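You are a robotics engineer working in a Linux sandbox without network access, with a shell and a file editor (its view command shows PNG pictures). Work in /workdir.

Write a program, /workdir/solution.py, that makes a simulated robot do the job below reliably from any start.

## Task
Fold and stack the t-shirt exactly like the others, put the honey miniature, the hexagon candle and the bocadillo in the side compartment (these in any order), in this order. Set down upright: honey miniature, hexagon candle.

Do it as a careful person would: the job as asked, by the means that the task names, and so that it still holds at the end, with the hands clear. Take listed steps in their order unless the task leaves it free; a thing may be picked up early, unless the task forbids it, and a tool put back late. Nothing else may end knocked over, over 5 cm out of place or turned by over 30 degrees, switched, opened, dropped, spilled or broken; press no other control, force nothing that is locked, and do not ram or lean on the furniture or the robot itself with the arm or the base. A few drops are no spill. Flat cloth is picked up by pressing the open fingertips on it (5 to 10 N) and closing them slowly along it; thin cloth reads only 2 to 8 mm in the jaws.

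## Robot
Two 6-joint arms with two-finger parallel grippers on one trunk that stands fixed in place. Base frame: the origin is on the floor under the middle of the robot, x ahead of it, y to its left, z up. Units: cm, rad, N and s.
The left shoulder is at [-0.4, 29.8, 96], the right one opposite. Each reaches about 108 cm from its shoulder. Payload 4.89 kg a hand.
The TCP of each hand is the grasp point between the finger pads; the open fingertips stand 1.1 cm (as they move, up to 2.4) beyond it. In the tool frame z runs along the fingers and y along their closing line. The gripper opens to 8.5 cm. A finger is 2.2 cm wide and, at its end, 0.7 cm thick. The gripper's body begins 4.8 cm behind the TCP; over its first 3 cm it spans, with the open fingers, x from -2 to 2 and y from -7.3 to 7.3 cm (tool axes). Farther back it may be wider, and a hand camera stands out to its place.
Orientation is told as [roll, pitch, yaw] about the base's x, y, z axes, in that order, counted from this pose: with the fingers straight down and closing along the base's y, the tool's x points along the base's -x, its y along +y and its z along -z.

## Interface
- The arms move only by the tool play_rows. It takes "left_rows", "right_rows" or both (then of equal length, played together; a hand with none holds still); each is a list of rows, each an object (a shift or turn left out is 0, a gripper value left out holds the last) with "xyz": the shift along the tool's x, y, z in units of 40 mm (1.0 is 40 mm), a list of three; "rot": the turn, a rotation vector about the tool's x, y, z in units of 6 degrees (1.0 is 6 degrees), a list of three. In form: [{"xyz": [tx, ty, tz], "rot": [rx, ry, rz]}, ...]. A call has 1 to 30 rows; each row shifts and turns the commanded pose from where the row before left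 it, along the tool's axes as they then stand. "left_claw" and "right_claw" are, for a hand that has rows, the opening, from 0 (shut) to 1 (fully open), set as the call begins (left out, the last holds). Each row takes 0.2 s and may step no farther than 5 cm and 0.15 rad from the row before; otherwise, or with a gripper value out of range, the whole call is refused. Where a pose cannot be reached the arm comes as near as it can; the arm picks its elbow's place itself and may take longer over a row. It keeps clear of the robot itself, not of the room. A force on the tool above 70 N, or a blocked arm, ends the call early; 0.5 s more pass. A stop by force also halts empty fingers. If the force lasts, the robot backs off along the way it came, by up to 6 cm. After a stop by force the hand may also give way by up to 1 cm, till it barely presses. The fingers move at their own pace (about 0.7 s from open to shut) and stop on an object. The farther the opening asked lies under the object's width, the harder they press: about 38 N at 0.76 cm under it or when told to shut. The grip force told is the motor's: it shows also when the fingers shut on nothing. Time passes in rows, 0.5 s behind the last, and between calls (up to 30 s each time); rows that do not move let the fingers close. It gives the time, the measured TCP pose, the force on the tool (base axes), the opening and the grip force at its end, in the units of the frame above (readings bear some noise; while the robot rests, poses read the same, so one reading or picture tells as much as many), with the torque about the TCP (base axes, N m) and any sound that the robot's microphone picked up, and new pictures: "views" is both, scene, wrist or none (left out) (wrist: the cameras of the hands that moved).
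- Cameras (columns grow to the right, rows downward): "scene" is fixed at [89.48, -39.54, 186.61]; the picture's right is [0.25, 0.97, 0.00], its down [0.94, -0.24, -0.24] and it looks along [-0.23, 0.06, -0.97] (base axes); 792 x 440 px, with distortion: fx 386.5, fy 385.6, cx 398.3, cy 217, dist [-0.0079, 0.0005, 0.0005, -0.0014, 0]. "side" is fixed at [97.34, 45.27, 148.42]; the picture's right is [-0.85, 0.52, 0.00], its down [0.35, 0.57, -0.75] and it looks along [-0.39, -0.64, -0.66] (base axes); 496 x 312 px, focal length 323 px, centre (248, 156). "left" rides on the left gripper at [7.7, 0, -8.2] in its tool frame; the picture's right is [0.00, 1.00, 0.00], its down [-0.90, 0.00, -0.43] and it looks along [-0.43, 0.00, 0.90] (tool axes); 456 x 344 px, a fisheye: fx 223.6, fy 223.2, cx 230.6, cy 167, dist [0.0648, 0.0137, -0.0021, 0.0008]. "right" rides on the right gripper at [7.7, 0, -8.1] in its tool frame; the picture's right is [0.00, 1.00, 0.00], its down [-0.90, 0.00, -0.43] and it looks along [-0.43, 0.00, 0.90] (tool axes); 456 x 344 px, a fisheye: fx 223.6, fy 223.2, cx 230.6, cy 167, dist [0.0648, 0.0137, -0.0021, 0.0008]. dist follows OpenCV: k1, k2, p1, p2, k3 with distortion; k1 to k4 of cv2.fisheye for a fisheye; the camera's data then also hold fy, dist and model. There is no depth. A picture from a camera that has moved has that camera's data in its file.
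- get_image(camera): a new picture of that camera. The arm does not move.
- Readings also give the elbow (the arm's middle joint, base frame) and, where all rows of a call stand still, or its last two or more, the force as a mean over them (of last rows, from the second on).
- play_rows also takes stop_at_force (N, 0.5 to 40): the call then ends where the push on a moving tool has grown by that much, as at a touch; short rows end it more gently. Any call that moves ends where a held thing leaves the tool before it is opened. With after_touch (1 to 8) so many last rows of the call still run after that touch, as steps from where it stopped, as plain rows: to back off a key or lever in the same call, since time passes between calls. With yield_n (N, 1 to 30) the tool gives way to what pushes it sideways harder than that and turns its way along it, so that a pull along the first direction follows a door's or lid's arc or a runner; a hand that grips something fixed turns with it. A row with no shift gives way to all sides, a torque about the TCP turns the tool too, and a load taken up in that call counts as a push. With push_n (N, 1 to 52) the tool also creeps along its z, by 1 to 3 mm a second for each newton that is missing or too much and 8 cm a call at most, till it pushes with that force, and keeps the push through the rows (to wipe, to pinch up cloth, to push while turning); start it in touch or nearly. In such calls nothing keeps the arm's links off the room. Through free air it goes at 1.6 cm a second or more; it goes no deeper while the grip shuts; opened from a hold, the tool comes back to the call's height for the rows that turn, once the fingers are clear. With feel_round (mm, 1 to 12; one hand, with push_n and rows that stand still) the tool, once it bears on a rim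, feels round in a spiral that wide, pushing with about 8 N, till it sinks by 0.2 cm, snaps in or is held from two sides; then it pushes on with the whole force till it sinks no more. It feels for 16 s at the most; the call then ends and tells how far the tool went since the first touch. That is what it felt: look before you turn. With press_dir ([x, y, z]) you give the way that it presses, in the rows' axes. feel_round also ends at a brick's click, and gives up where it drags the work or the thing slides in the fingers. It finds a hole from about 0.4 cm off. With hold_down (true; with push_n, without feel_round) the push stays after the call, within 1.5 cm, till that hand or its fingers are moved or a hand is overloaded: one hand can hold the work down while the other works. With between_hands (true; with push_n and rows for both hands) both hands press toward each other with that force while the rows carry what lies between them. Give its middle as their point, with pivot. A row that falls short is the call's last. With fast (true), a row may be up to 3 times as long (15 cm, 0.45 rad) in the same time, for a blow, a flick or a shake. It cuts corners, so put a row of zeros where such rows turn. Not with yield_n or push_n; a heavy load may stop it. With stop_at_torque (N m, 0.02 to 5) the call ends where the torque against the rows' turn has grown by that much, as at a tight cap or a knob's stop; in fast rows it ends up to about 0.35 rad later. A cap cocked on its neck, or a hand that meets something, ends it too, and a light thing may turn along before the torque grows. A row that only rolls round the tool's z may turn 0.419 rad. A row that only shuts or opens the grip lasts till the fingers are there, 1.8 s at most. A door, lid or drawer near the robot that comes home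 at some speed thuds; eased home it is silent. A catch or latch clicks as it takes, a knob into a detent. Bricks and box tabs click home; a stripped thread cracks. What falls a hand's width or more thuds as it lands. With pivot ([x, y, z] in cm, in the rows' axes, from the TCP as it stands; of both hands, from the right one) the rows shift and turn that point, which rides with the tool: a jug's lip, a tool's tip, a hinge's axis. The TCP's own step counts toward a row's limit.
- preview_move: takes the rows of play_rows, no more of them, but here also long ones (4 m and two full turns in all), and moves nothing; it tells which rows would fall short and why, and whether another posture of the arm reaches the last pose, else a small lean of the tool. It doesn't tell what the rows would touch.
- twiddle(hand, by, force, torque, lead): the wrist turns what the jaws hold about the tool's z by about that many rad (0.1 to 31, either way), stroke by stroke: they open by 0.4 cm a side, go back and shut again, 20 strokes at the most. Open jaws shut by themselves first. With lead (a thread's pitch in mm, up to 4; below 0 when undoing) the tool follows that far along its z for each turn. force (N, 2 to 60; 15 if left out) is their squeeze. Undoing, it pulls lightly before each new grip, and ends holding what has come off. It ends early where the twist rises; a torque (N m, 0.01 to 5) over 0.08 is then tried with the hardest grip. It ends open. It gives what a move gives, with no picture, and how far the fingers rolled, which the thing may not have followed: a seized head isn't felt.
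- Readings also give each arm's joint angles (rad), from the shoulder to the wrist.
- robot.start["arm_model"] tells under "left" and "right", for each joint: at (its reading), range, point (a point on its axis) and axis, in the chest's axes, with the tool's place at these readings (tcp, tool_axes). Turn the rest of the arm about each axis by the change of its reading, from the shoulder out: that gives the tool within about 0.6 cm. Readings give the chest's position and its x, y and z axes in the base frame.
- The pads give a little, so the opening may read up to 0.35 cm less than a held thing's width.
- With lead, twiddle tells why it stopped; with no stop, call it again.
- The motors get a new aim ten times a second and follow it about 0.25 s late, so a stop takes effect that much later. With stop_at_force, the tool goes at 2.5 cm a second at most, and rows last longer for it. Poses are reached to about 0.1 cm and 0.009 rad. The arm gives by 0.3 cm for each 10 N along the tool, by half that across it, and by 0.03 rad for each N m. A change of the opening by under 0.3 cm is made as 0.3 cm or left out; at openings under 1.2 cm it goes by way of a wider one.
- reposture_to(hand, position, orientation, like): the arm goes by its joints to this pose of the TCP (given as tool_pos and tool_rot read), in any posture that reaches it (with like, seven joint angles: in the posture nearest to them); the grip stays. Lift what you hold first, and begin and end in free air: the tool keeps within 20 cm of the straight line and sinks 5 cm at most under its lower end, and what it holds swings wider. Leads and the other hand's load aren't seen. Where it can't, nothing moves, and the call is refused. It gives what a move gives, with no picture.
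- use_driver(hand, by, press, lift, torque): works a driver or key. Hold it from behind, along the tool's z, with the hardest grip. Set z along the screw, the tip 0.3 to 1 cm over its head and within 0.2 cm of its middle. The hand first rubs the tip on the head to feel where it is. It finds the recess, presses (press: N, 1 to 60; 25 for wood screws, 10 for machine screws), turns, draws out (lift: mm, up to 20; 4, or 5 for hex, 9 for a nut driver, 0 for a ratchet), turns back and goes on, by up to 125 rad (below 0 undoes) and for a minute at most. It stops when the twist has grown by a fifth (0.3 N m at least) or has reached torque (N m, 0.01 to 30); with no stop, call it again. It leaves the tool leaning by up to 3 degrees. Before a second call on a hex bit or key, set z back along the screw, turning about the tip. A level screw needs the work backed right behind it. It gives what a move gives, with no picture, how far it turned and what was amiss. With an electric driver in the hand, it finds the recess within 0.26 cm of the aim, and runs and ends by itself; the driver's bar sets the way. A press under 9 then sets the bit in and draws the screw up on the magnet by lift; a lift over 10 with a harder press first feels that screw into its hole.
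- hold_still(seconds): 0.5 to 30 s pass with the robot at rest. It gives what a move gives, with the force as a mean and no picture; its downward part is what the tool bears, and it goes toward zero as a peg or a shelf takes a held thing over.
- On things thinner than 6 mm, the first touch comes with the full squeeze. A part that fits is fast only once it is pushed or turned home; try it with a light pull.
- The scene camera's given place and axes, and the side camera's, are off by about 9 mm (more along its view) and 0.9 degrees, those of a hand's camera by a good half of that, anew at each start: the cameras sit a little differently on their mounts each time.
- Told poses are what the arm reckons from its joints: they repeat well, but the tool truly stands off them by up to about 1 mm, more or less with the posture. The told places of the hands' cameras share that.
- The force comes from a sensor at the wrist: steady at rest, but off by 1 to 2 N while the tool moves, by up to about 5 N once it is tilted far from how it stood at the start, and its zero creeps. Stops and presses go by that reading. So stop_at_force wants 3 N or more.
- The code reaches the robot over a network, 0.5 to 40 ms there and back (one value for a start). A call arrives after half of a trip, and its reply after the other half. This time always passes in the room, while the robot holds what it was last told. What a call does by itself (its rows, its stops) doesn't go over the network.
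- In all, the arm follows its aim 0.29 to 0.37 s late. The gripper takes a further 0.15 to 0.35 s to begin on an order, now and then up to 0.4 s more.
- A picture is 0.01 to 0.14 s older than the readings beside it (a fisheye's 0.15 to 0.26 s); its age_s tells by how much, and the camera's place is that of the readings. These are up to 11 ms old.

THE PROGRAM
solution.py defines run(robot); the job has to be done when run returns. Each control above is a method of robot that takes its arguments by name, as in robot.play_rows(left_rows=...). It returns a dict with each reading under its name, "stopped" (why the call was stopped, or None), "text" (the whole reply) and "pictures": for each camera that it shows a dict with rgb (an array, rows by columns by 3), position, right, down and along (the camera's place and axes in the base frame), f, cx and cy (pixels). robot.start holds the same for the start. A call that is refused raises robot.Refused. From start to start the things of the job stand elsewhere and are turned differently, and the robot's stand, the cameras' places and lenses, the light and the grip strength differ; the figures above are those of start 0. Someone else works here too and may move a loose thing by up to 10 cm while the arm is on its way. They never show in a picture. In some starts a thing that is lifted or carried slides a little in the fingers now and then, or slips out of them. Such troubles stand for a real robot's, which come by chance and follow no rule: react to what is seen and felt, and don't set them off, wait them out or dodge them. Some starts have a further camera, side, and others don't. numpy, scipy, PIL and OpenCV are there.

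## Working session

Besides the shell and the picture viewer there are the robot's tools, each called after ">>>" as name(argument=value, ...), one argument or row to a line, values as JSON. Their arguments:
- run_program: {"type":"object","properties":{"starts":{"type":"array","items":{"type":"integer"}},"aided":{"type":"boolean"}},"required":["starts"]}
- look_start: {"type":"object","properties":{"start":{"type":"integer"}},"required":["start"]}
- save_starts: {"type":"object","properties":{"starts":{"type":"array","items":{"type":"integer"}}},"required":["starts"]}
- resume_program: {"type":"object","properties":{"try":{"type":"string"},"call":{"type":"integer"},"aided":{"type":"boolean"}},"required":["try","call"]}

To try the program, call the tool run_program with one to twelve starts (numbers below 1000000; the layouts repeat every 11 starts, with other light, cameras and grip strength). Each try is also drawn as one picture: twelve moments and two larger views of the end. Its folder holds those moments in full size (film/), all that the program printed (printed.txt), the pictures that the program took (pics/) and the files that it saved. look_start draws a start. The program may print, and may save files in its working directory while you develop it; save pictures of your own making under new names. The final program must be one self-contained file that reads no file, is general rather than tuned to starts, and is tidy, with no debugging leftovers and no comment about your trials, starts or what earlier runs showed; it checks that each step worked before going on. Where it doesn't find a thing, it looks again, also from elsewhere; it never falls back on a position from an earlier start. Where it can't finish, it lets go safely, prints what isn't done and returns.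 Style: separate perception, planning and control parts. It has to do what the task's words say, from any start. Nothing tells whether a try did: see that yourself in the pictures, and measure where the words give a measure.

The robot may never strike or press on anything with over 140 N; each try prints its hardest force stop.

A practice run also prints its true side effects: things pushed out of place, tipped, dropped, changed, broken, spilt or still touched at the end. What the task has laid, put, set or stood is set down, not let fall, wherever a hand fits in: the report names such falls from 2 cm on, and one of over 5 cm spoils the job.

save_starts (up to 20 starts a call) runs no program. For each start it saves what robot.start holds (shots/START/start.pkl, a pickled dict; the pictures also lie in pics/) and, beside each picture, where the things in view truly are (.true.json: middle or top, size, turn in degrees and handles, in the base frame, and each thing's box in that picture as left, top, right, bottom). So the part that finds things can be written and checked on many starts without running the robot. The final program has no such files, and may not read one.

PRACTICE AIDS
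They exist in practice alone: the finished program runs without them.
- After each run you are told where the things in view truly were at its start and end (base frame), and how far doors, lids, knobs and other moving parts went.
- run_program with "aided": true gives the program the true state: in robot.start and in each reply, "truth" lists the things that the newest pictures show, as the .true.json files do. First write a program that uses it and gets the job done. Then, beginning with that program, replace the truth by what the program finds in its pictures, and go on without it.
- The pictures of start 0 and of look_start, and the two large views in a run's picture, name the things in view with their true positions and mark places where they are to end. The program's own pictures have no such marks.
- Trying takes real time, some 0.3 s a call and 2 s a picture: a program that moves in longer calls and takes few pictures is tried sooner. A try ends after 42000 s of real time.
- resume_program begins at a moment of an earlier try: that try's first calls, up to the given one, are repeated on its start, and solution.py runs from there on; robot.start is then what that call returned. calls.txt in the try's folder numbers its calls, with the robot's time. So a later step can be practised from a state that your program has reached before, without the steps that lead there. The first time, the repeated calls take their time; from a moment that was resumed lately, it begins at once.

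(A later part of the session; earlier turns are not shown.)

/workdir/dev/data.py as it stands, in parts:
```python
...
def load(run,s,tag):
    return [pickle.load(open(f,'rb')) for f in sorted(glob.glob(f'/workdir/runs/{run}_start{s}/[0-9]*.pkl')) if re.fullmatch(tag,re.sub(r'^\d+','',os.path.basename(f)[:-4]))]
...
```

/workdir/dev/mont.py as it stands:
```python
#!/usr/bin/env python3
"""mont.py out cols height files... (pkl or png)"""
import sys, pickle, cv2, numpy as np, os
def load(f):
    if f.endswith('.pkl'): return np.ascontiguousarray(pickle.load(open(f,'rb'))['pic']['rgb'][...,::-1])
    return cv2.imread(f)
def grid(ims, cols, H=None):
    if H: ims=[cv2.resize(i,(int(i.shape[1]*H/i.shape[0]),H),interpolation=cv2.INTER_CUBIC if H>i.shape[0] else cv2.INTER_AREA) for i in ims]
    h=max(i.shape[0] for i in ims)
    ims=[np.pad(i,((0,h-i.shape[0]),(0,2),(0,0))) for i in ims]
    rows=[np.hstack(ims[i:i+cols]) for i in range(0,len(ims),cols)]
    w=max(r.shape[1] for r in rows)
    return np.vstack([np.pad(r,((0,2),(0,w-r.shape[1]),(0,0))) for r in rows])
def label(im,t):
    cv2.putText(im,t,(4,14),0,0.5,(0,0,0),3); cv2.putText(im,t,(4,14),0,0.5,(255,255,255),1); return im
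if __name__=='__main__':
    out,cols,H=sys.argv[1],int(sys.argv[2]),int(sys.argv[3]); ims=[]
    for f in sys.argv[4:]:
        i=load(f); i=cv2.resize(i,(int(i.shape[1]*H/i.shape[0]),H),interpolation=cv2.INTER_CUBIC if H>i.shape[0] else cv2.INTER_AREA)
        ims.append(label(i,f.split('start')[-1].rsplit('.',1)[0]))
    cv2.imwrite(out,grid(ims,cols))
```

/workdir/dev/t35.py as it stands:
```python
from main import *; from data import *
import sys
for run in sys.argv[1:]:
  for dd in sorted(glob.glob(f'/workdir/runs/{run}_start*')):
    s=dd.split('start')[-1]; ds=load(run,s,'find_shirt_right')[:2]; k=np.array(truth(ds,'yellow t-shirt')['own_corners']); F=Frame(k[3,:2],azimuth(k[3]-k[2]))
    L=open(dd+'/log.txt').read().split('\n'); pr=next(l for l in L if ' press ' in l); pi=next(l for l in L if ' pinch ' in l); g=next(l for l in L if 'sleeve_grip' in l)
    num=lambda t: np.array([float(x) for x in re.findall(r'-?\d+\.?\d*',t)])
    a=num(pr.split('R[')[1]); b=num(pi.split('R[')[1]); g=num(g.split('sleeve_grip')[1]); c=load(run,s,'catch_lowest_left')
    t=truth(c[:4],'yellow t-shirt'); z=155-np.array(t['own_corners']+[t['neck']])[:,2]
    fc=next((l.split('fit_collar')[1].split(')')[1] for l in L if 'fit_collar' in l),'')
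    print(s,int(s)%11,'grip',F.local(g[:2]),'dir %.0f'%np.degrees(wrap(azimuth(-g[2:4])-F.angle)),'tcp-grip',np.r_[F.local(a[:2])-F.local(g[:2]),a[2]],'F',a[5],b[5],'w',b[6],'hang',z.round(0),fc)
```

```bash
cd /workdir/dev; cat rep.py; cat tweak.py; cat harness.py; python rep.py 015 is_neat
```

```text
"""rep.py run tags [box] : plan views in the pile frame + truth numbers"""
import sys; from main import *; from data import *
run=sys.argv[1]; tags=sys.argv[2].split(','); cell=float(os.environ.get('CELL',.13)); box=eval(os.environ.get('BOX','(-17,17,-17,17)'))
starts=sys.argv[3:] or sorted((d.split('start')[-1] for d in glob.glob(f'/workdir/runs/{run}_start*')),key=int); ims=[]
for s in starts:
    for tag in tags:
        for d in load(run,s,tag+'_(left|right)'):
            T=Frame(*d['pile']); cam=Camera(d['pic'],d['error']); im,px=rgbplan(cam,T,box,d['pile_z']+(1.5 if 'neat' in tag else .8),cell); t=truth([d],'yellow t-shirt')
            cv2.polylines(im,[px(T(rectangle(*PILE_HALF)))],True,(255,0,0),1)
            if t:
                c=T.local(np.array(t['corners'])); k=np.array(t['own_corners']+[t['neck']])
                cv2.polylines(im,[px(np.array(t['corners']))],True,(0,0,255),1)
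                for i,p in enumerate(k): cv2.putText(im,str(i),tuple(px(p)+[-3,4]),0,.35,(0,0,0),1)
                e=np.linalg.norm(c-np.roll(c,1,0),axis=1)[:2]
                print(s,tag[:6],'x %.1f..%.1f y %.1f..%.1f'%(c[:,0].min(),c[:,0].max(),c[:,1].min(),c[:,1].max()),'size',np.sort(e).round(1),'top %.1f'%(t['top_z']-79.2),'own',*[f'({a:.1f},{b:.1f},{z-79.2:.1f})' for (a,b),z in zip(T.local(k),k[:,2])])
            ims.append(label(im,f'{s} {tag[:6]}'))
save(ims,int(os.environ.get('COLS',6)))
import inspect
SNAPS = ('take_up', '_slide', 'stretch', 'lay_double', '_change_heights')
def limit(M, p, latest):
    f = M.ShirtFolder.take_up
    def take_up(self):
        if p.last['clock'] > latest: raise M.Setback('dev limit')
        return f(self)
    M.ShirtFolder.take_up = take_up
def after_stretch(M, caller, action):
    st = M.Arms.stretch
    def stretch(self, *a):
        st(self, *a)
        if any(f.function == caller for f in inspect.stack()[:4]): action(self)
    M.Arms.stretch = stretch
def once(f):
    done = []
    def g(*a):
        if not done: done.append(1); f(*a)
    return g
def apply(M, start, p):
    M.ShirtFolder.ROUNDS = 2; limit(M, p, 200 if start >= 336 else 105)
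    after_stretch(M, 'fold_sides', lambda arms: [p.get_image(h, 'hang') for h in M.HANDS])
    sg = M.sleeve_grip
    if start == 336: M.sleeve_grip = lambda f: sg(f)._replace(on_sleeve=False)
    if start == 337: M.sleeve_grip = lambda f: M.protruding_grip(f)._replace(on_sleeve=True)
    if start == 338:
        neat = M.ShirtFolder.is_neat; n = []
        def is_neat(self): n.append(1); return neat(self) and len(n) > 1
        M.ShirtFolder.is_neat = is_neat
    if start == 339: after_stretch(M, 'lay_double', once(lambda arms: arms.set_jaws(['left'], 2.5)))
    if start == 340: after_stretch(M, 'fold_sides', once(lambda arms: arms.set_jaws(['right'], 2.5)))
    if start == 343: M.sleeve_grip = lambda f: M.Grip(f.middle, sg(f).inward, False)
"""dev only: runs main.run with logging and picture capture"""
import sys, time, pickle, inspect, traceback, numpy as np, importlib, os
np.set_printoptions(precision=2, suppress=True, linewidth=220)
def short(v):
    if type(v).__name__ == 'Frame': return f'F({v.origin[0]:.1f},{v.origin[1]:.1f},{np.degrees(v.angle)%360:.1f})'
    if type(v).__name__ == 'GiftKind': return v.name[:5]
    if isinstance(v, np.ndarray): return str(v) if v.size < 13 else f'arr{v.shape}'
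    if isinstance(v, (float, np.floating)): return f'{v:.3g}'
    if isinstance(v, dict): return '{' + ' '.join(f'{k[0]}:{short(x)}' for k, x in v.items()) + '}'
    if isinstance(v, (list, tuple)): return '(' + ' '.join(short(x) for x in v[:8]) + ')'
    return str(v) if v is None or isinstance(v, (int, str, bool, np.bool_)) else type(v).__name__
class Proxy:
    def __init__(s, robot, M):
        s.r = robot; s.M = M; s.Refused = robot.Refused; s.start = {k: v for k, v in robot.start.items() if k != 'truth'}; s.last = robot.start
        s.f = open('log.txt', 'a'); s.t0 = time.time(); s.calls = 0; s.n = 0; s.scene = None; s.save = True
    def say(s, *a): print(f"#{s.calls} [{s.last['clock']:.0f}s r{time.time()-s.t0:.0f}]", *a, file=s.f, flush=True)
    def state(s): return ' '.join(f"{h[0].upper()}{np.array(s.last[h+'_tool_pos'])} F{np.round(s.last[h+'_force'],1)} w{s.last[h+'_width']}" for h in ('left', 'right'))
    def where(s):
        names = [f.f_code.co_name for f, _ in traceback.walk_stack(None) if f.f_code.co_filename.endswith('main.py')]
        return next((n for n in names if n not in ('camera', 'look', '<listcomp>', '_play', 'attempt', 'go', 'move', 'carry', 'set_jaws', 'travel')), '').strip('_')
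    def play_rows(s, **k):
        s.last = r = s.r.play_rows(**k); s.calls += 1
        bad = [l for l in r['text'].split('\n') if 'out of reach' in l or 'short' in l or 'would meet' in l]
        if bad: s.say('  !!', s.where(), bad[0][:220])
        if r['stopped']: s.say('  !!' if 'stop_at_force' not in k else '  touch', s.where(), r['stopped'][:110], s.state())
        w = s.where()
        if w in ('press', 'stretch', 'grasp') or any(k.get(h+'_claw') == 0 for h in ('left', 'right')): s.say('    ', w, s.state(), *([f"g{r['left_grip_force']}/{r['right_grip_force']}"] if w == 'grasp' else []))
        return {k: v for k, v in r.items() if k != 'truth'}
    def get_image(s, camera, tag=None):
        r = s.r.get_image(camera=camera); s.calls += 1; sc = s.scene
        if s.save:
            d = {'pic': r['pictures'][camera], 'truth': r.get('truth'), 'error': sc and sc.errors.get(camera), 'state': {k: v for k, v in s.last.items() if k not in ('pictures', 'text', 'truth')}}
            if sc and sc.pile_in_hamper: d['pile'] = (sc.pile.origin, sc.pile.angle); d['pile_z'] = sc.pile_z; d['table'] = sc.table
            pickle.dump(d, open(f'{s.n:03d}{tag or s.where()}_{camera}.pkl', 'wb')); s.n += 1
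        return {k: v for k, v in r.items() if k != 'truth'}
    def extra(s, tag):
        for c in ('scene', 'side'):
            if c in s.start['pictures']: s.get_image(c, tag)
def instrument(M, p, snaps=()):
    def wrap_fn(owner, name, show_args=False):
        f = getattr(owner, name)
        def g(*a, **k):
            if owner is not M: p.say('>', name)
            if name == 'survey': p.scene = a[0]
            t = time.process_time()
            try: r = f(*a, **k)
            except M.Setback as e: p.say('< SETBACK', name, e, p.state()); raise
            if owner is M: p.say('  ', name, short(r), f'cpu{time.process_time()-t:.1f}')
            else: p.say('<', name, short(r), p.state())
            if name in snaps: p.extra('after_' + name.strip('_'))
            return r
        setattr(owner, name, g)
    for n in 'spot_pile calibrate fit_pile fit_hamper spot_gifts spot_loose_cloth sleeve_grip protruding_grip lowest_point catch_pose fit_collar shoulder_pinches judge_fold fit_gift working_place'.split(): wrap_fn(M, n)
    for c, names in ((M.Scene, 'survey find_shirt'), (M.HamperMover, '_slide'), (M.ShirtFolder, 'take_up _catch_lowest _change_heights lay_out take_shoulders lay_double fold_sides _pat put_down'), (M.GiftPacker, '_carry')):
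        for n in names.split(): wrap_fn(c, n)
    st = M.Arms.stretch
    def stretch(self, *a):
        st(self, *a); p.say('   span', round(self.span(), 1))
        if 'stretch' in snaps: p.extra('stretch_' + inspect.stack()[1].function)
    M.Arms.stretch = stretch
def run(robot, start):
    import main as M, tweak
    p = Proxy(robot, M); tweak.apply(M, start, p); instrument(M, p, tweak.SNAPS)
    try: M.run(p)
    except Exception: p.say(traceback.format_exc()); print('CRASH')
    p.extra('end'); p.say('end')
330 is_nea x -9.3..9.7 y -12.0..10.0 size [17.7 18.8] top 3.3 own (2.0,4.0,0.6) (5.0,7.5,0.2) (0.8,-2.1,1.7) (5.0,2.2,0.1) (-0.9,9.9,0.2)
335 is_nea x -8.6..8.8 y -13.0..9.5 size [17.3 20.1] top 3.1 own (0.9,3.7,0.8) (2.8,5.9,0.5) (-0.6,0.7,1.1) (4.7,1.4,0.1) (-0.9,9.6,0.2)
336 is_nea x -9.9..9.0 y -12.8..9.2 size [18.9 19.9] top 3.5 own (-0.4,4.7,0.5) (4.4,7.4,0.2) (-0.5,1.9,1.1) (5.3,1.4,0.1) (-1.2,10.0,0.2)
338 is_nea x -9.6..8.8 y -13.1..8.4 size [18.4 19.7] top 3.4 own (-1.1,4.1,0.4) (3.0,7.4,0.2) (0.4,0.1,0.6) (5.1,-0.3,0.2) (-1.0,8.8,0.2)
```

View /workdir/v/a.png

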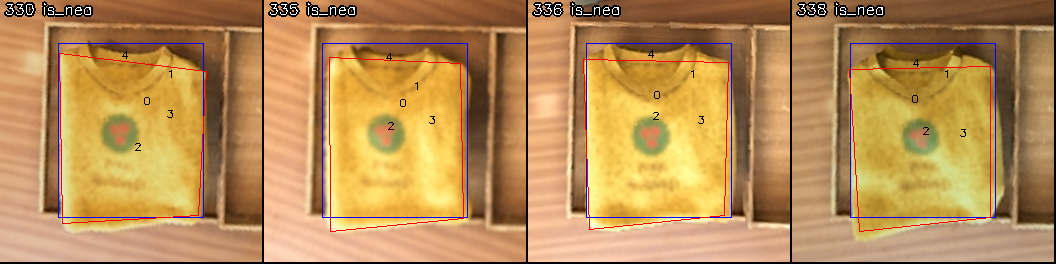

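```bash
cd /workdir/dev; python rep.py 014 is_neat
```

```text
220 is_nea x -8.6..9.9 y -12.5..8.9 size [18.2 19. ] top 3.3 own (-0.2,4.2,0.7) (4.1,6.1,0.2) (-1.1,1.2,1.3) (6.2,1.4,0.2) (0.0,9.0,0.2)
221 is_nea x -8.2..9.3 y -12.8..9.1 size [16.7 19.8] top 3.2 own (1.4,4.8,0.3) (5.3,8.0,0.2) (-1.1,-0.0,1.2) (5.9,1.3,0.1) (-0.1,8.7,0.5)
222 is_nea x -9.5..8.8 y -11.4..8.9 size [18.3 19.8] top 3.2 own (-1.9,6.1,0.6) (1.9,7.7,0.2) (0.3,-0.6,1.2) (4.6,1.2,0.1) (-0.0,9.0,0.2)
223 is_nea x -8.1..10.8 y -12.4..9.4 size [16.2 18.9] top 2.9 own (2.4,4.5,0.6) (7.2,6.6,-0.6) (0.6,1.3,0.9) (5.5,2.6,-3.6) (0.5,9.4,0.2)
224 is_nea x -7.7..8.9 y -12.2..9.7 size [15.7 20.9] top 3.0 own (0.3,6.8,0.2) (4.1,7.1,-1.0) (0.3,-0.2,1.5) (4.9,1.9,-3.8) (0.1,9.2,0.2)
225 is_nea x -7.9..9.7 y -12.2..8.6 size [17.2 19. ] top 3.7 own (2.9,4.7,0.2) (7.4,7.7,-0.9) (0.8,0.0,1.5) (3.8,-1.7,-4.0) (-0.8,8.0,0.6)
226 is_nea x -8.5..9.5 y -11.7..9.4 size [17.9 18.9] top 3.0 own (0.7,6.3,0.2) (6.7,6.2,0.5) (-0.8,-0.5,1.1) (5.1,3.4,0.1) (0.9,8.6,1.0)
227 is_nea x -9.4..10.1 y -12.8..8.7 size [19.4 19.6] top 3.5 own (1.3,4.4,0.8) (4.6,7.3,0.2) (0.1,0.2,1.4) (5.1,0.9,0.1) (-0.6,8.6,0.2)
228 is_nea x -9.1..10.1 y -12.9..9.2 size [18.2 19.9] top 3.3 own (-0.8,6.8,0.3) (4.0,8.3,0.2) (0.9,-0.5,0.5) (4.6,-1.2,0.1) (-0.5,8.1,0.8)
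229 is_nea x -8.4..8.9 y -9.9..11.5 size [17.2 20.2] top 3.1 own (1.6,8.6,0.5) (5.4,9.0,0.2) (-2.3,-1.0,1.2) (3.7,2.2,0.1) (-0.4,9.4,1.6)
230 is_nea x -8.9..10.2 y -11.7..9.0 size [18.9 19.4] top 3.3 own (-0.4,6.5,0.4) (5.8,7.6,0.2) (1.1,0.1,0.5) (4.3,0.8,0.1) (-0.8,8.8,0.5)
```

```bash
cd /workdir/dev; for s in 336 339 340; do echo == $s; grep -E "fit_collar|shoulder_pinches|SETBACK|span|lowest_point|catch_pose|> take_up|< _catch|< lay_out|!!" ../runs/015_start$s/log.txt | cut -c1-230; done; echo; tail -25 ../runs/015_start334/log.txt | cut -c1-250; tail -5 ../runs/015_start334/calls.txt | cut -c1-250; cat lay.py hang.py
```

```text
== 336
#45 [55s r208] > take_up
#69 [84s r1157]    lowest_point [ 69.82 -20.4  107.4 ] cpu0.0
#69 [84s r1157]    catch_pose [ 70.3  -22.54 108.8   -1.35   0.34  -1.53] cpu0.0
#71 [90s r1402] < _catch_lowest None L[ 69.78 -20.13 108.81] F[ 1.3  0.8 -0.7] w0.25 R[ 65.77 -20.86 155.79] F[1.3 0.5 0.3] w0.31
#85 [110s r2224]    lowest_point [ 62.18  16.75 109.8 ] cpu0.0
#85 [110s r2224]    catch_pose [ 63.    18.79 111.2    1.19   0.59   1.46] cpu0.0
#87 [115s r2436] < _catch_lowest None L[ 65.81  20.77 155.75] F[1.6 0.7 0. ] w0.25 R[ 62.03  16.49 111.27] F[4.  0.9 0.6] w0.25
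#90 [121s r2732]    span 48.0
#97 [130s r3001]    fit_collar (F(108.0,-9.2,231.6) 0.27 True) cpu0.2
#97 [130s r3001] < lay_out F(108.0,-9.2,231.6) L[ 63.12   5.68 108.37] F[-0.4  1.1  0. ] w8.53 R[ 74.99 -36.01 114.51] F[-0.1  0.2  0.2] w8.53
#97 [130s r3001]    shoulder_pinches {l:(14.5 [ 72.34 -30.79  74.82  -0.67   0.3   -0.11]) r:(14.5 [ 95.06 -48.82  74.49   2.47   0.06   0.08])} cpu0.0
#105 [145s r3547]    span 30.0
#124 [178s r5171]    span 13.4
== 339
#45 [55s r191] > take_up
#69 [85s r1189]    lowest_point [ 72.11 -21.12 107.4 ] cpu0.0
#69 [85s r1189]    catch_pose [ 72.83 -23.2  108.8   -1.24   0.51  -1.48] cpu0.0
#71 [89s r1399] < _catch_lowest None L[ 72.08 -20.89 108.84] F[2.8 0.5 2.4] w0.23 R[ 65.66 -20.8  155.75] F[-0.7 -2.1 -0.5] w0.42
#74 [94s r1666]    span 48.0
#81 [103s r1989]    fit_collar (F(116.5,-11.9,222.4) 0.251 True) cpu0.2
#81 [103s r1989] < lay_out F(116.5,-11.9,222.4) L[ 66.67   3.94 108.4 ] F[ 0.8 -0.5  0.7] w8.51 R[ 80.01 -36.83 114.45] F[ 0.1 -0.7  0.3] w8.51
#81 [103s r1989]    shoulder_pinches {l:(14.5 [ 77.78 -27.53  74.93  -0.83   0.34  -0.23]) r:(14.5 [ 97.34 -48.95  74.6    2.31   0.14  -0.01])} cpu0.0
#91 [121s r2657]    span 31.0
#94 [124s r2807] < SETBACK lay_double the cloth slipped out L[ 67.29   3.13 100.4 ] F[ 1.  -0.4  0.9] w2.51 R[ 91.76 -16.87 100.43] F[-0.4 -0.4  0.4] w0.23
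#94 [124s r2807] > take_up
#106 [140s r3404]    lowest_point [ 72.81 -13.59 109.4 ] cpu0.0
#106 [140s r3404]    catch_pose [ 73.88 -15.51 110.8   -1.06   0.76  -1.37] cpu0.0
#108 [144s r3546] < _catch_lowest None L[ 72.71 -13.4  110.87] F[3.6 1.1 2.8] w0.23 R[ 65.69 -20.83 155.81] F[-0.3 -2.3 -0.7] w0.23
#122 [162s r4193]    lowest_point [ 61.59  13.26 111.  ] cpu0.0
#122 [162s r4193]    catch_pose [ 62.47  15.27 112.4    1.16   0.63   1.44] cpu0.0
#124 [168s r4423] < _catch_lowest None L[ 65.76  20.76 155.84] F[4.9 2.6 2. ] w0.23 R[ 61.37  13.03 112.46] F[-1.2 -2.4  1.8] w0.19
#127 [173s r4670]    span 48.0
#134 [182s r4947]    fit_collar (F(117.1,-7.4,234.1) 0.291 True) cpu0.2
#134 [182s r4947] < lay_out F(117.1,-7.4,234.1) L[ 66.69   3.95 108.5 ] F[0.5 0.  0.3] w8.51 R[ 80.05 -36.88 114.59] F[-0.3 -0.4  0.4] w8.51
#134 [182s r4947]    shoulder_pinches None cpu0.0
#134 [182s r4947] < SETBACK take_shoulders its shoulders are out of reach L[ 66.69   3.95 108.5 ] F[0.5 0.  0.3] w8.51 R[ 80.05 -36.88 114.59] F[-0.3 -0.4  0.4] w8.51
== 340
#45 [56s r206] > take_up
#69 [86s r1094]    lowest_point [ 73.16 -20.15 105.8 ] cpu0.0
#69 [86s r1094]    catch_pose [ 73.92 -22.22 107.2   -1.22   0.54  -1.48] cpu0.0
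#71 [94s r1420] < _catch_lowest None L[ 73.09 -19.89 107.28] F[ 0.4  2.4 -0.7] w0.27 R[ 65.85 -20.74 155.79] F[ 1.7 -1.2 -3.1] w0.24
#74 [100s r1667]    span 48.0
#81 [109s r1988]    fit_collar (F(86.5,11.8,211.0) 0.225 True) cpu0.2
#81 [109s r1988] < lay_out F(86.5,11.8,211.0) L[ 41.74  37.78 108.36] F[ 0.3  0.5 -0.4] w8.53 R[ 46.63 -11.35 114.46] F[ 0.1 -0.2  0.6] w8.53
#81 [109s r1988]    shoulder_pinches {l:(14.5 [45.54  4.09 74.6  -1.03  0.14 -0.03]) r:(14.5 [ 60.47 -20.77  74.6    2.11   0.03   0.14])} cpu0.0
#91 [126s r2787]    span 32.0
#117 [164s r4954]    span 12.7
#120 [168s r5031] < SETBACK fold_sides the cloth slipped out L[ 91.01 -12.81  99.67] F[-0.4  1.7 -0.1] w0.44 R[ 81.21 -22.52  99.97] F[ 0.   0.2 -0.5] w2.48
#120 [168s r5031] > take_up
#132 [184s r5343]    lowest_point [ 69.46  17.64 122.6 ] cpu0.0
#132 [184s r5343]    catch_pose [ 70.4   19.63 124.     1.13   0.67   1.42] cpu0.0
#134 [189s r5439] < _catch_lowest None L[ 65.75  20.82 155.88] F[-0.1  1.6 -0.4] w0.37 R[ 69.42  17.42 124.06] F[ 4.1 -2.5 -3.4] w0.31
#148 [208s r5775]    lowest_point [ 61.3  -19.58 111.  ] cpu0.0
#148 [208s r5775]    catch_pose [ 62.63 -21.33 112.4   -0.92   0.95  -1.25] cpu0.0
#150 [214s r5857] < _catch_lowest None L[ 61.12 -19.3  112.53] F[0.1 2.2 0.1] w0.24 R[ 65.89 -20.71 155.84] F[ 2.4 -0.6 -2.9] w0.27
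#153 [220s r5948]    span 48.0
#160 [229s r6045]    fit_collar (F(85.4,16.4,217.6) 0.363 True) cpu0.2
#160 [229s r6045] < lay_out F(85.4,16.4,217.6) L[ 41.77  37.88 108.48] F[-0.4  0.6  0.1] w8.53 R[ 46.6  -11.36 114.51] F[-0.8  0.2  0.1] w8.53
#160 [229s r6045]    shoulder_pinches None cpu0.0
#160 [229s r6045] < SETBACK take_shoulders its shoulders are out of reach L[ 41.77  37.88 108.48] F[-0.4  0.6  0.1] w8.53 R[ 46.6  -11.36 114.51] F[-0.8  0.2  0.1] w8.53

#81 [112s r2498]    fit_collar (F(111.5,-9.3,224.9) 0.191 True) cpu0.2
#81 [112s r2498] < lay_out F(111.5,-9.3,224.9) L[ 64.62   4.39 108.32] F[ 1.1 -0.2 -0.4] w8.53 R[ 77.01 -36.82 114.39] F[-0.1  0.   0.2] w8.48
#81 [112s r2498] > take_shoulders
#81 [112s r2498]    shoulder_pinches {l:(14.5 [ 73.54 -26.66  74.71  -0.79   0.21  -0.07]) r:(14.5 [ 94.02 -47.19  74.6    2.36   0.     0.14])} cpu0.0
#83 [117s r2556]      press L[ 73.   -26.5   77.09] F[ 0.3 -0.4  0.3] w3.04 R[ 94.04 -47.44  77.09] F[-0.2  0.8  2.3] w2.96
#84 [118s r2595]      press L[ 72.99 -26.5   77.09] F[-0.1  0.5  4.4] w3.04 R[ 94.04 -47.44  77.09] F[-0.4  0.4  4.2] w2.96
#85 [119s r2661]      pinch L[ 73.01 -26.5   77.1 ] F[ 0.  -0.5  5. ] w0.0 R[ 94.04 -47.44  77.09] F[-0.5  0.6  4.2] w2.96
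#86 [120s r2750]      pinch L[ 73.01 -26.49  77.1 ] F[ 0.1 -0.6  5.2] w0.0 R[ 94.08 -47.45  77.07] F[0.5 1.1 4.8] w0.21
#90 [125s r3009]      press L[ 73.24 -26.23  77.09] F[ 0.2 -0.4  0.3] w3.0 R[ 94.08 -47.46  77.07] F[0.4 0.8 5.1] w0.21
#91 [126s r3054]      press L[ 73.26 -26.23  77.09] F[ 0.4 -0.3  4.6] w3.0 R[ 94.08 -47.46  77.07] F[0.3 0.9 4.9] w0.21
#92 [132s r3360]      pinch L[ 73.35 -26.22  77.08] F[-0.2  0.3  2.8] w0.32 R[ 94.08 -47.46  77.07] F[0.5 0.7 4.9] w0.21
#93 [135s r3478] < take_shoulders ({l:[14.5  38.42] r:[-14.5   38.42]} {l:8.88e-16 r:1.33e-15}) L[ 79.66 -18.59 118.47] F[ 1.7 -0.6 -0.7] w0.32 R[ 99.79 -40.43 118.42] F[-0.1 -0.7  0. ] w0.21
#93 [135s r3478] > lay_double
#95 [139s r3609]      stretch L[ 43.46 -19.89 124.08] F[ 1.8 -0.8 -0.7] w0.32 R[ 69.28 -39.28 124.2 ] F[-0.4  0.8 -0.4] w0.21
#96 [140s r3638]      stretch L[ 43.   -19.62 124.06] F[ 2.5 -0.8 -0.5] w0.32 R[ 69.61 -39.56 124.17] F[-1.   1.5 -0.2] w0.21
#96 [140s r3638]    span 31.0
#102 [149s r4028] < lay_double None L[ 44.41 -18.03  94.12] F[-1.8 -0.8 -0.5] w2.52 R[ 71.04 -37.78  94.15] F[ 0.7 -0.3  0.2] w2.48
#104 [149s r4030] > fold_sides
#106 [152s r4042]    fit_hamper (F(54.3,-13.0,232.1) 0.0571) cpu0.0
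#108 [156s r4110]      press L[60.64 -5.74 81.76] F[1.1 0.5 6.9] w5.56 R[ 51.99 -17.43  81.75] F[-0.5  0.   7.4] w5.65
#109 [158s r4351]      pinch L[60.77 -5.83 82.1 ] F[ 1.7 -1.5 12.2] w0.67 R[ 51.99 -17.47  81.76] F[-0.1  1.3  6.6] w5.61
#109 [158s r4932] > put_down
#110 [166s r4993]   !! put_down stopped in row 8 (left hand): the held thing left the tool; the commanded pose is now the measured one L[ 60.71  -5.68 112.65] F[ 2.   0.  -0.3] w0.0 R[ 52.18 -17.57  82.17] F[1.2 0.  2.2] w0.48
#112 [169s r5055] < put_down None L[ 60.65  -5.71 127.63] F[ 1.7 -0.3 -0.4] w3.99 R[ 52.18 -17.57  82.21] F[0.9 0.  1.5] w0.48
#115 [172s r5082] end
111 167.3 s play_rows
112 168.6 s play_rows
113 171.5 s play_rows
114 171.5 s get_image
115 171.5 s get_image
"""lay.py run starts : plan views of lay-outs"""
import sys; from main import *; from data import *
run=sys.argv[1]; ims=[]
for s in sys.argv[2:]:
    last=None
    for d in load(run,s,'lay_out_right'):
        if last is not None and d['state']['clock']-last<6: continue
        last=d['state']['clock']; cam=Camera(d['pic'],d['error']); t=truth([d],'yellow t-shirt'); k=np.array(t['own_corners']+[t['neck']])
        F=Frame(k[4,:2],np.radians(225)); im,px=rgbplan(cam,F,(-36,36,-48,18),TABLE_Z+.3,.21)
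        for i,p in enumerate(k): cv2.putText(im,str(i),tuple(px(p)+[-3,4]),0,.45,(255,0,0),1)
        ims.append(label(im,f'{s} {last:.0f}s'))
save(ims,int(os.environ.get('COLS',5)))
"""hang.py run start[:round]... : side views of the hanging shirt"""
import sys; from main import *; from data import *
run=sys.argv[1]; ims=[]
for a in sys.argv[2:]:
    s,_,n=a.partition(':'); n=int(n or 0); ds=load(run,s,'catch_lowest_.*')[4*n:4*n+4]; cams=[Camera(d['pic'],d['error']) for d in ds]
    st=ds[0]['state']; h=max(HANDS,key=lambda h:st[h+'_tool_pos'][2]); top=pose_of(np.array(st[h+'_tool_pos']),st[h+'_tool_rot'],0)
    cloth=hanging_cloth(cams,top); low=None if cloth is None else lowest_point(cloth)
    for d,c in list(zip(ds,cams))[::int(os.environ.get('SKIP',1))]:
        t=truth([d],'yellow t-shirt'); im=np.ascontiguousarray(c.rgb[...,::-1])
        if t:
            k=np.array(t['own_corners']+[t['neck']])
            for i,p in enumerate(c.project(k)): cv2.putText(im,str(i),tuple(np.int32(p)+[-3,4]),0,.45,(255,0,0),1)
        if low is not None: cv2.circle(im,tuple(np.int32(c.project(low))),3,(0,0,255))
        ims.append(label(im[:260,110:350].copy(),a))
    t=truth(ds,'yellow t-shirt'); print(a,top[:3],low,*[np.array(p) for p in t['own_corners']+[t['neck']]])
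save(ims,8)
```

```bash
cd /workdir/dev; python t35.py 014 015 2>&1 | cut -c1-220; cat data.py
```

```text
220 0 grip [-0.67 -0.04] dir -12 tcp-grip [-0.13 -0.09 76.96] F 5.3 7.5 w 0.41 hang [34. 50. 48. -0. 26.]  0.223 True
221 1 grip [ 0.05 -0.34] dir -16 tcp-grip [-0.37 -1.08 77.12] F 4.6 5.2 w 0.37 hang [35. 50. 48.  0. 25.]  0.275 True
222 2 grip [-1.16  0.15] dir -15 tcp-grip [-0.21  0.02 76.9 ] F 6.2 8.8 w 0.44 hang [30. 46. 44.  0. 22.]  0.322 True
223 3 grip [-1.24 -0.34] dir -12 tcp-grip [-0.01  0.08 76.82] F 5.4 8.8 w 0.43 hang [33. 49. 47. -0. 25.]  0.236 True
224 4 grip [-0.45 -0.21] dir -11 tcp-grip [-0.23 -1.14 77.16] F 3.3 5.2 w 0.33 hang [34. 50. 47.  0. 25.]  0.252 True
225 5 grip [-1.75 -0.12] dir -11 tcp-grip [-0.13 -0.87 77.03] F 3.3 4.6 w 0.39 hang [34. 49. 47.  0. 24.]  0.151 True
226 6 grip [ 0.18 -0.37] dir -14 tcp-grip [-0.26 -0.82 77.14] F 4.9 8.0 w 0.35 hang [35. 50. 48.  0. 25.]  0.197 True
227 7 grip [-0.58 -0.25] dir -11 tcp-grip [-0.22 -1.06 77.22] F 4.6 6.5 w 0.43 hang [35. 50. 47.  0. 25.]  0.242 True
228 8 grip [-0.38 -0.45] dir -13 tcp-grip [-0.2  -0.92 77.19] F 5.6 6.6 w 0.32 hang [35. 50. 47.  0. 25.]  0.202 True
229 9 grip [-1.5  -0.09] dir -10 tcp-grip [-0.11 -0.23 76.94] F 4.7 6.7 w 0.4 hang [33. 49. 47. -0. 25.]  0.229 True
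230 10 grip [-0.01 -0.28] dir -14 tcp-grip [-0.   -1.12 77.12] F 4.3 5.1 w 0.35 hang [35. 50. 47.  0. 25.]  0.194 True
233 2 grip [ -2.11 -19.9 ] dir -172 tcp-grip [-0.15 -0.02 77.26] F 12.9 15.6 w 0.36 hang [45. 28.  2. 45. 24.]  0.478 False
330 0 grip [-0.68 -0.24] dir -14 tcp-grip [-0.13 -0.18 77.05] F 5.7 7.8 w 0.4 hang [34. 50. 47. -0. 25.]  0.245 True
331 1 grip [-0.25 -0.39] dir -14 tcp-grip [-0.36 -1.16 77.1 ] F 4.2 5.7 w 0.4 hang [35. 50. 47.  0. 25.]  0.242 True
332 2 grip [-0.97 -0.48] dir -13 tcp-grip [-0.03  0.05 77.03] F 11.6 11.5 w 0.36 hang [31. 46. 44. -0. 22.]  0.54 False
333 3 grip [-0.86 -0.32] dir -15 tcp-grip [-0.03  0.03 76.93] F 7.8 10.5 w 0.36 hang [32. 40. 33.  0. 14.] 
334 4 grip [-0.88 -0.12] dir -11 tcp-grip [-0.08 -1.17 77.11] F 4.9 5.7 w 0.44 hang [34. 49. 47.  0. 25.]  0.191 True
335 5 grip [-1.66  0.02] dir -12 tcp-grip [-0.11 -0.86 77.17] F 4.6 8.3 w 0.4 hang [34. 49. 47.  0. 25.]  0.206 True
336 6 grip [-1.46 -0.03] dir -13 tcp-grip [-0.1  -0.93 77.16] F 5.8 6.7 w 0.31 hang [32. 48. 47.  0. 24.]  0.27 True
337 7 grip [  0.63 -20.77] dir -170 tcp-grip [-0.02  0.08 76.96] F 6.8 9.4 w 0.48 hang [39. 22.  0. 40. 20.]  0.761 False
338 8 grip [-1.92 -0.1 ] dir -11 tcp-grip [-0.17 -0.82 77.19] F 4.5 6.5 w 0.45 hang [33. 49. 47.  0. 25.]  0.209 True
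339 9 grip [-1.65 -0.08] dir -12 tcp-grip [-0.05 -0.19 76.97] F 4.9 7.2 w 0.42 hang [32. 48. 47. -0. 25.]  0.251 True
340 10 grip [-0.1  -0.25] dir -14 tcp-grip [ 0.04 -1.15 77.2 ] F 4.0 6.1 w 0.27 hang [34. 50. 47.  0. 24.]  0.225 True
343 2 grip [-1.77 -9.63] dir -18 tcp-grip [-0.23  0.07 77.87] F 25.0 27.1 w 0.91 hang [41. 24.  0. 42. 22.]  0.58 False
import glob, pickle, os, re, cv2, numpy as np
from mont import grid, label
np.set_printoptions(precision=2, suppress=True, linewidth=200)
S13=(44,45,134,47,48,49,50,51,52,53,54,145)
def load(run,s,tag):
    return [pickle.load(open(f,'rb')) for f in sorted(glob.glob(f'/workdir/runs/{run}_start{s}/[0-9]*.pkl')) if re.fullmatch(tag,re.sub(r'^\d+','',os.path.basename(f)[:-4]))]
def truth(ds,name):
    for d in ds:
        for t in d.get('truth') or []:
            if t['name']==name and not (name.startswith('folded') and t['centre'][2]<77): return t
def show(f,lo,hi): return cv2.applyColorMap(np.clip((f.T[::-1]-lo)/(hi-lo)*255,0,255).astype(np.uint8),cv2.COLORMAP_TURBO)
def rgbplan(cam,frame,box,z,cell):
    g=np.stack(np.meshgrid(np.arange(box[0],box[1],cell),np.arange(box[2],box[3],cell),indexing='ij'),-1)
    uv=cam.project(np.dstack([frame(g),np.full(g.shape[:2],z)])).astype(np.float32)
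    im=np.ascontiguousarray(cv2.remap(cam.rgb,uv[...,0],uv[...,1],cv2.INTER_CUBIC).transpose(1,0,2)[::-1,:,::-1])
    px=lambda p: np.round(np.stack([(frame.local(p)[...,0]-box[0])/cell, g.shape[1]-1-(frame.local(p)[...,1]-box[2])/cell],-1)).astype(np.int32)
    return im,px
def save(ims,cols,name='a'): cv2.imwrite(f'/workdir/v/{name}.png',grid(ims,cols))
```

```bash
cd /workdir/dev; grep -h "fit_collar" ../runs/014_start226/log.txt ../runs/014_start229/log.txt ../runs/014_start230/log.txt | cut -c1-100; COLS=5 python lay.py 015 336 339 340 332 338 343 337; python - <<'E'
import re,glob
for f in sorted(glob.glob('/workdir/runs/015_start*/log.txt')):
    last=(0,0,0); out=[]
    for l in open(f):
        m=re.match(r'#(\d+) \[(\d+)s r(\d+)\]\s+(\S+ ?\S*)',l)
        if not m: continue
        n,t,r=map(int,m.groups()[:3])
        if n-last[0]==1 and r-last[2]>230: out.append(f'{m.group(4)[:12]}:{t-last[1]}s/{r-last[2]}')
        last=(n,t,r)
    print(f[-12:-8],*out)
E
```

```text
#83 [112s r1160]    fit_collar (F(109.6,-9.1,225.5) 0.197 True) cpu0.2
#81 [105s r1084]    fit_collar (F(115.0,-8.9,225.5) 0.229 True) cpu0.2
#82 [112s r1078]    fit_collar (F(85.3,14.9,215.6) 0.194 True) cpu0.2
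t330 pinch L[:6s/340 pinch L[73.6:6s/472
t331 pinch L[:6s/386
t332
t333
t334 pinch L[:6s/375 pinch L[:6s/306 pinch L[60.7:2s/241
t335 pinch L[63.0:3s/233
t336 pinch L[70.3:6s/540 pinch L[70.3:6s/396
t337
t338 pinch L[:6s/366 pinch L[:3s/244
t339
t340 pinch L[81.9:3s/291 pinch L[82.:3s/237
t343 pinch L[:2s/252
```

View /workdir/v/a.png

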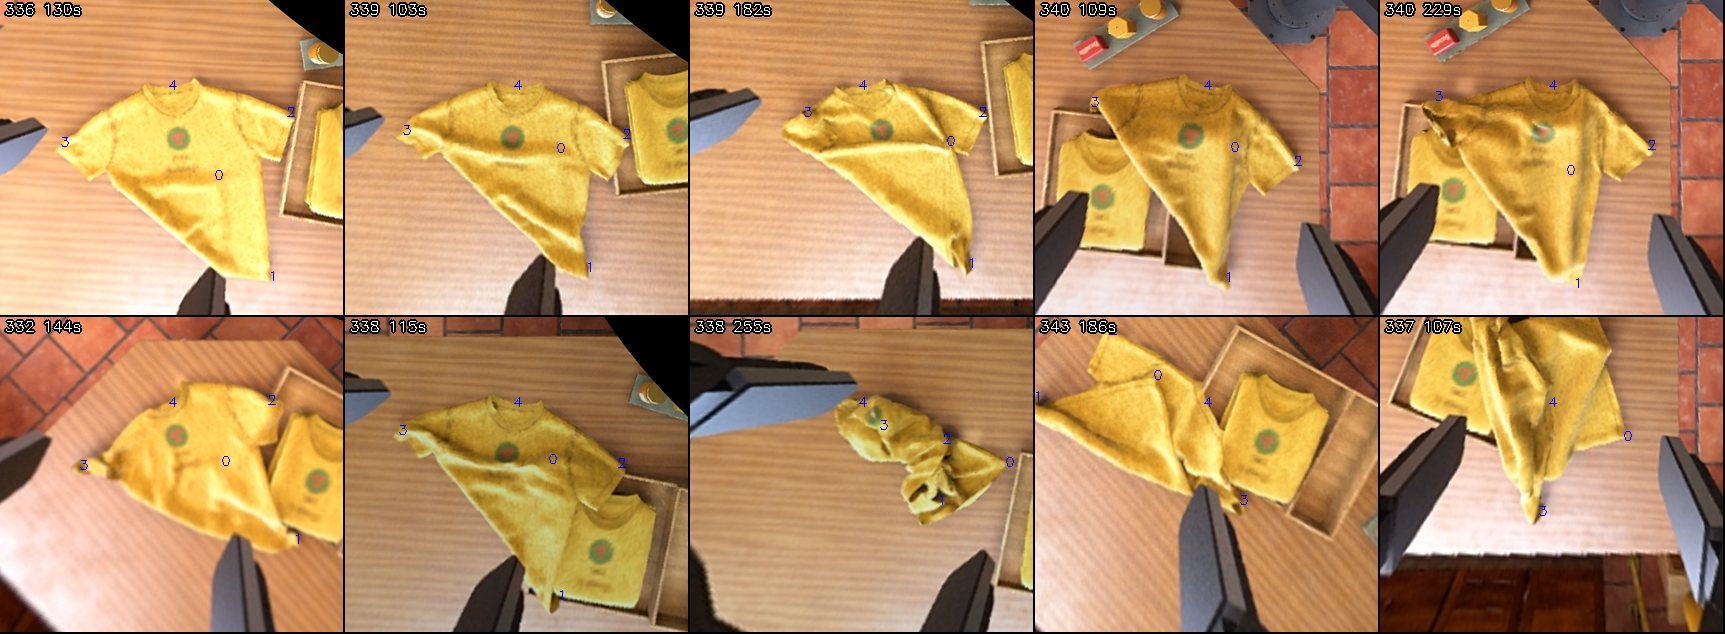

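```bash
cd /workdir/dev; python - <<'E'
from data import *
d=load('015',335,'is_neat_right')[0]
for t in d['truth']:
    if 'shirt' in t['name'] or 'hamper' in t['name'] or 'compart' in t['name']: print(t)
print(d['pile'],d['pile_z'])
E
ls ../runs/015_start335 | head -100 | tr '\n' ' '; ls ../runs/015_start335/film; cat ../runs/015_start335/printed.txt
```

```text
{'name': 'yellow t-shirt', 'centre': [63.4, -10.5, 80.4], 'corners': [[60.2, 1.8, 81.4], [50.9, -16.0, 80.5], [65.6, -24.8, 79.5], [76.1, -4.9, 80.3]], 'top_z': 82.3, 'own_corners': [[60.0, -15.2, 80.0], [57.3, -16.3, 79.7], [62.8, -13.3, 80.3], [57.7, -11.4, 79.3]], 'lies_open': 0.29, 'neck': [58.8, -21.3, 79.4]}
{'name': 'side compartment', 'top': [47.2, -3.6, 75.1], 'size': [9.0, 26.4], 'yaw': 150.0}
{'name': 'folded yellow t-shirt', 'centre': [62.5, -12.4, 78.2], 'size': [18.9, 22.9, 2.1], 'yaw': 150.0, 'tilt': 0, 'foot_top_z': [77.2, 79.3]}
{'name': 'folded yellow t-shirt', 'centre': [62.6, -12.9, 76.1], 'size': [18.9, 22.9, 2.1], 'yaw': 150.0, 'tilt': 0, 'foot_top_z': [74.9, 77.3]}
{'name': 'gift hamper', 'centre': [58.3, -10.0, 76.3], 'size': [36.0, 28.0, 3.6], 'yaw': 150.0, 'tilt': 0, 'foot_top_z': [74.5, 78.1]}
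(array([ 62.55, -12.4 ]), 4.217462993461563) 79.12189599456865
000overlooks_scene.pkl 001overlooks_right.pkl 002overlooks_left.pkl 003overlooks_side.pkl 004measure_pile_right.pkl 005measure_pile_right.pkl 006measure_pile_right.pkl 007measure_pile_right.pkl 008measure_pile_right.pkl 009measure_pile_right.pkl 010measure_pile_right.pkl 011measure_pile_right.pkl 012measure_pile_left.pkl 013measure_pile_left.pkl 014measure_pile_left.pkl 015measure_pile_left.pkl 016measure_pile_left.pkl 017measure_pile_left.pkl 018measure_pile_left.pkl 019measure_pile_left.pkl 020find_gifts_right.pkl 021find_gifts_right.pkl 022find_gifts_right.pkl 023overlooks_scene.pkl 024overlooks_right.pkl 025overlooks_left.pkl 026overlooks_side.pkl 027find_shirt_right.pkl 028find_shirt_right.pkl 029after_take_up_scene.pkl 030after_take_up_side.pkl 031catch_lowest_left.pkl 032catch_lowest_left.pkl 033catch_lowest_left.pkl 034catch_lowest_left.pkl 035stretch_lay_out_scene.pkl 036stretch_lay_out_side.pkl 037lay_out_right.pkl 038stretch_lay_double_scene.pkl 039stretch_lay_double_side.pkl 040after_lay_double_scene.pkl 041after_lay_double_side.pkl 042fold_sides_right.pkl 043hang_left.pkl 044hang_right.pkl 045stretch_fold_sides_scene.pkl 046stretch_fold_sides_side.pkl 047is_neat_right.pkl 048pack_right.pkl 049find_gifts_right.pkl 050find_gifts_right.pkl 051find_gifts_right.pkl 052inspect_right.pkl 053inspect_right.pkl 054inspect_right.pkl 055inspect_right.pkl 056inspect_right.pkl 057inspect_right.pkl 058end_scene.pkl 059end_side.pkl calls.txt film film.png log.txt pics printed.txt solution.py 00_0s.png
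01_18s.png
02_42s.png
03_59s.png
04_72s.png
05_85s.png
06_107s.png
07_127s.png
08_146s.png
09_172s.png
10_215s.png
11_236s.png
Done.
```

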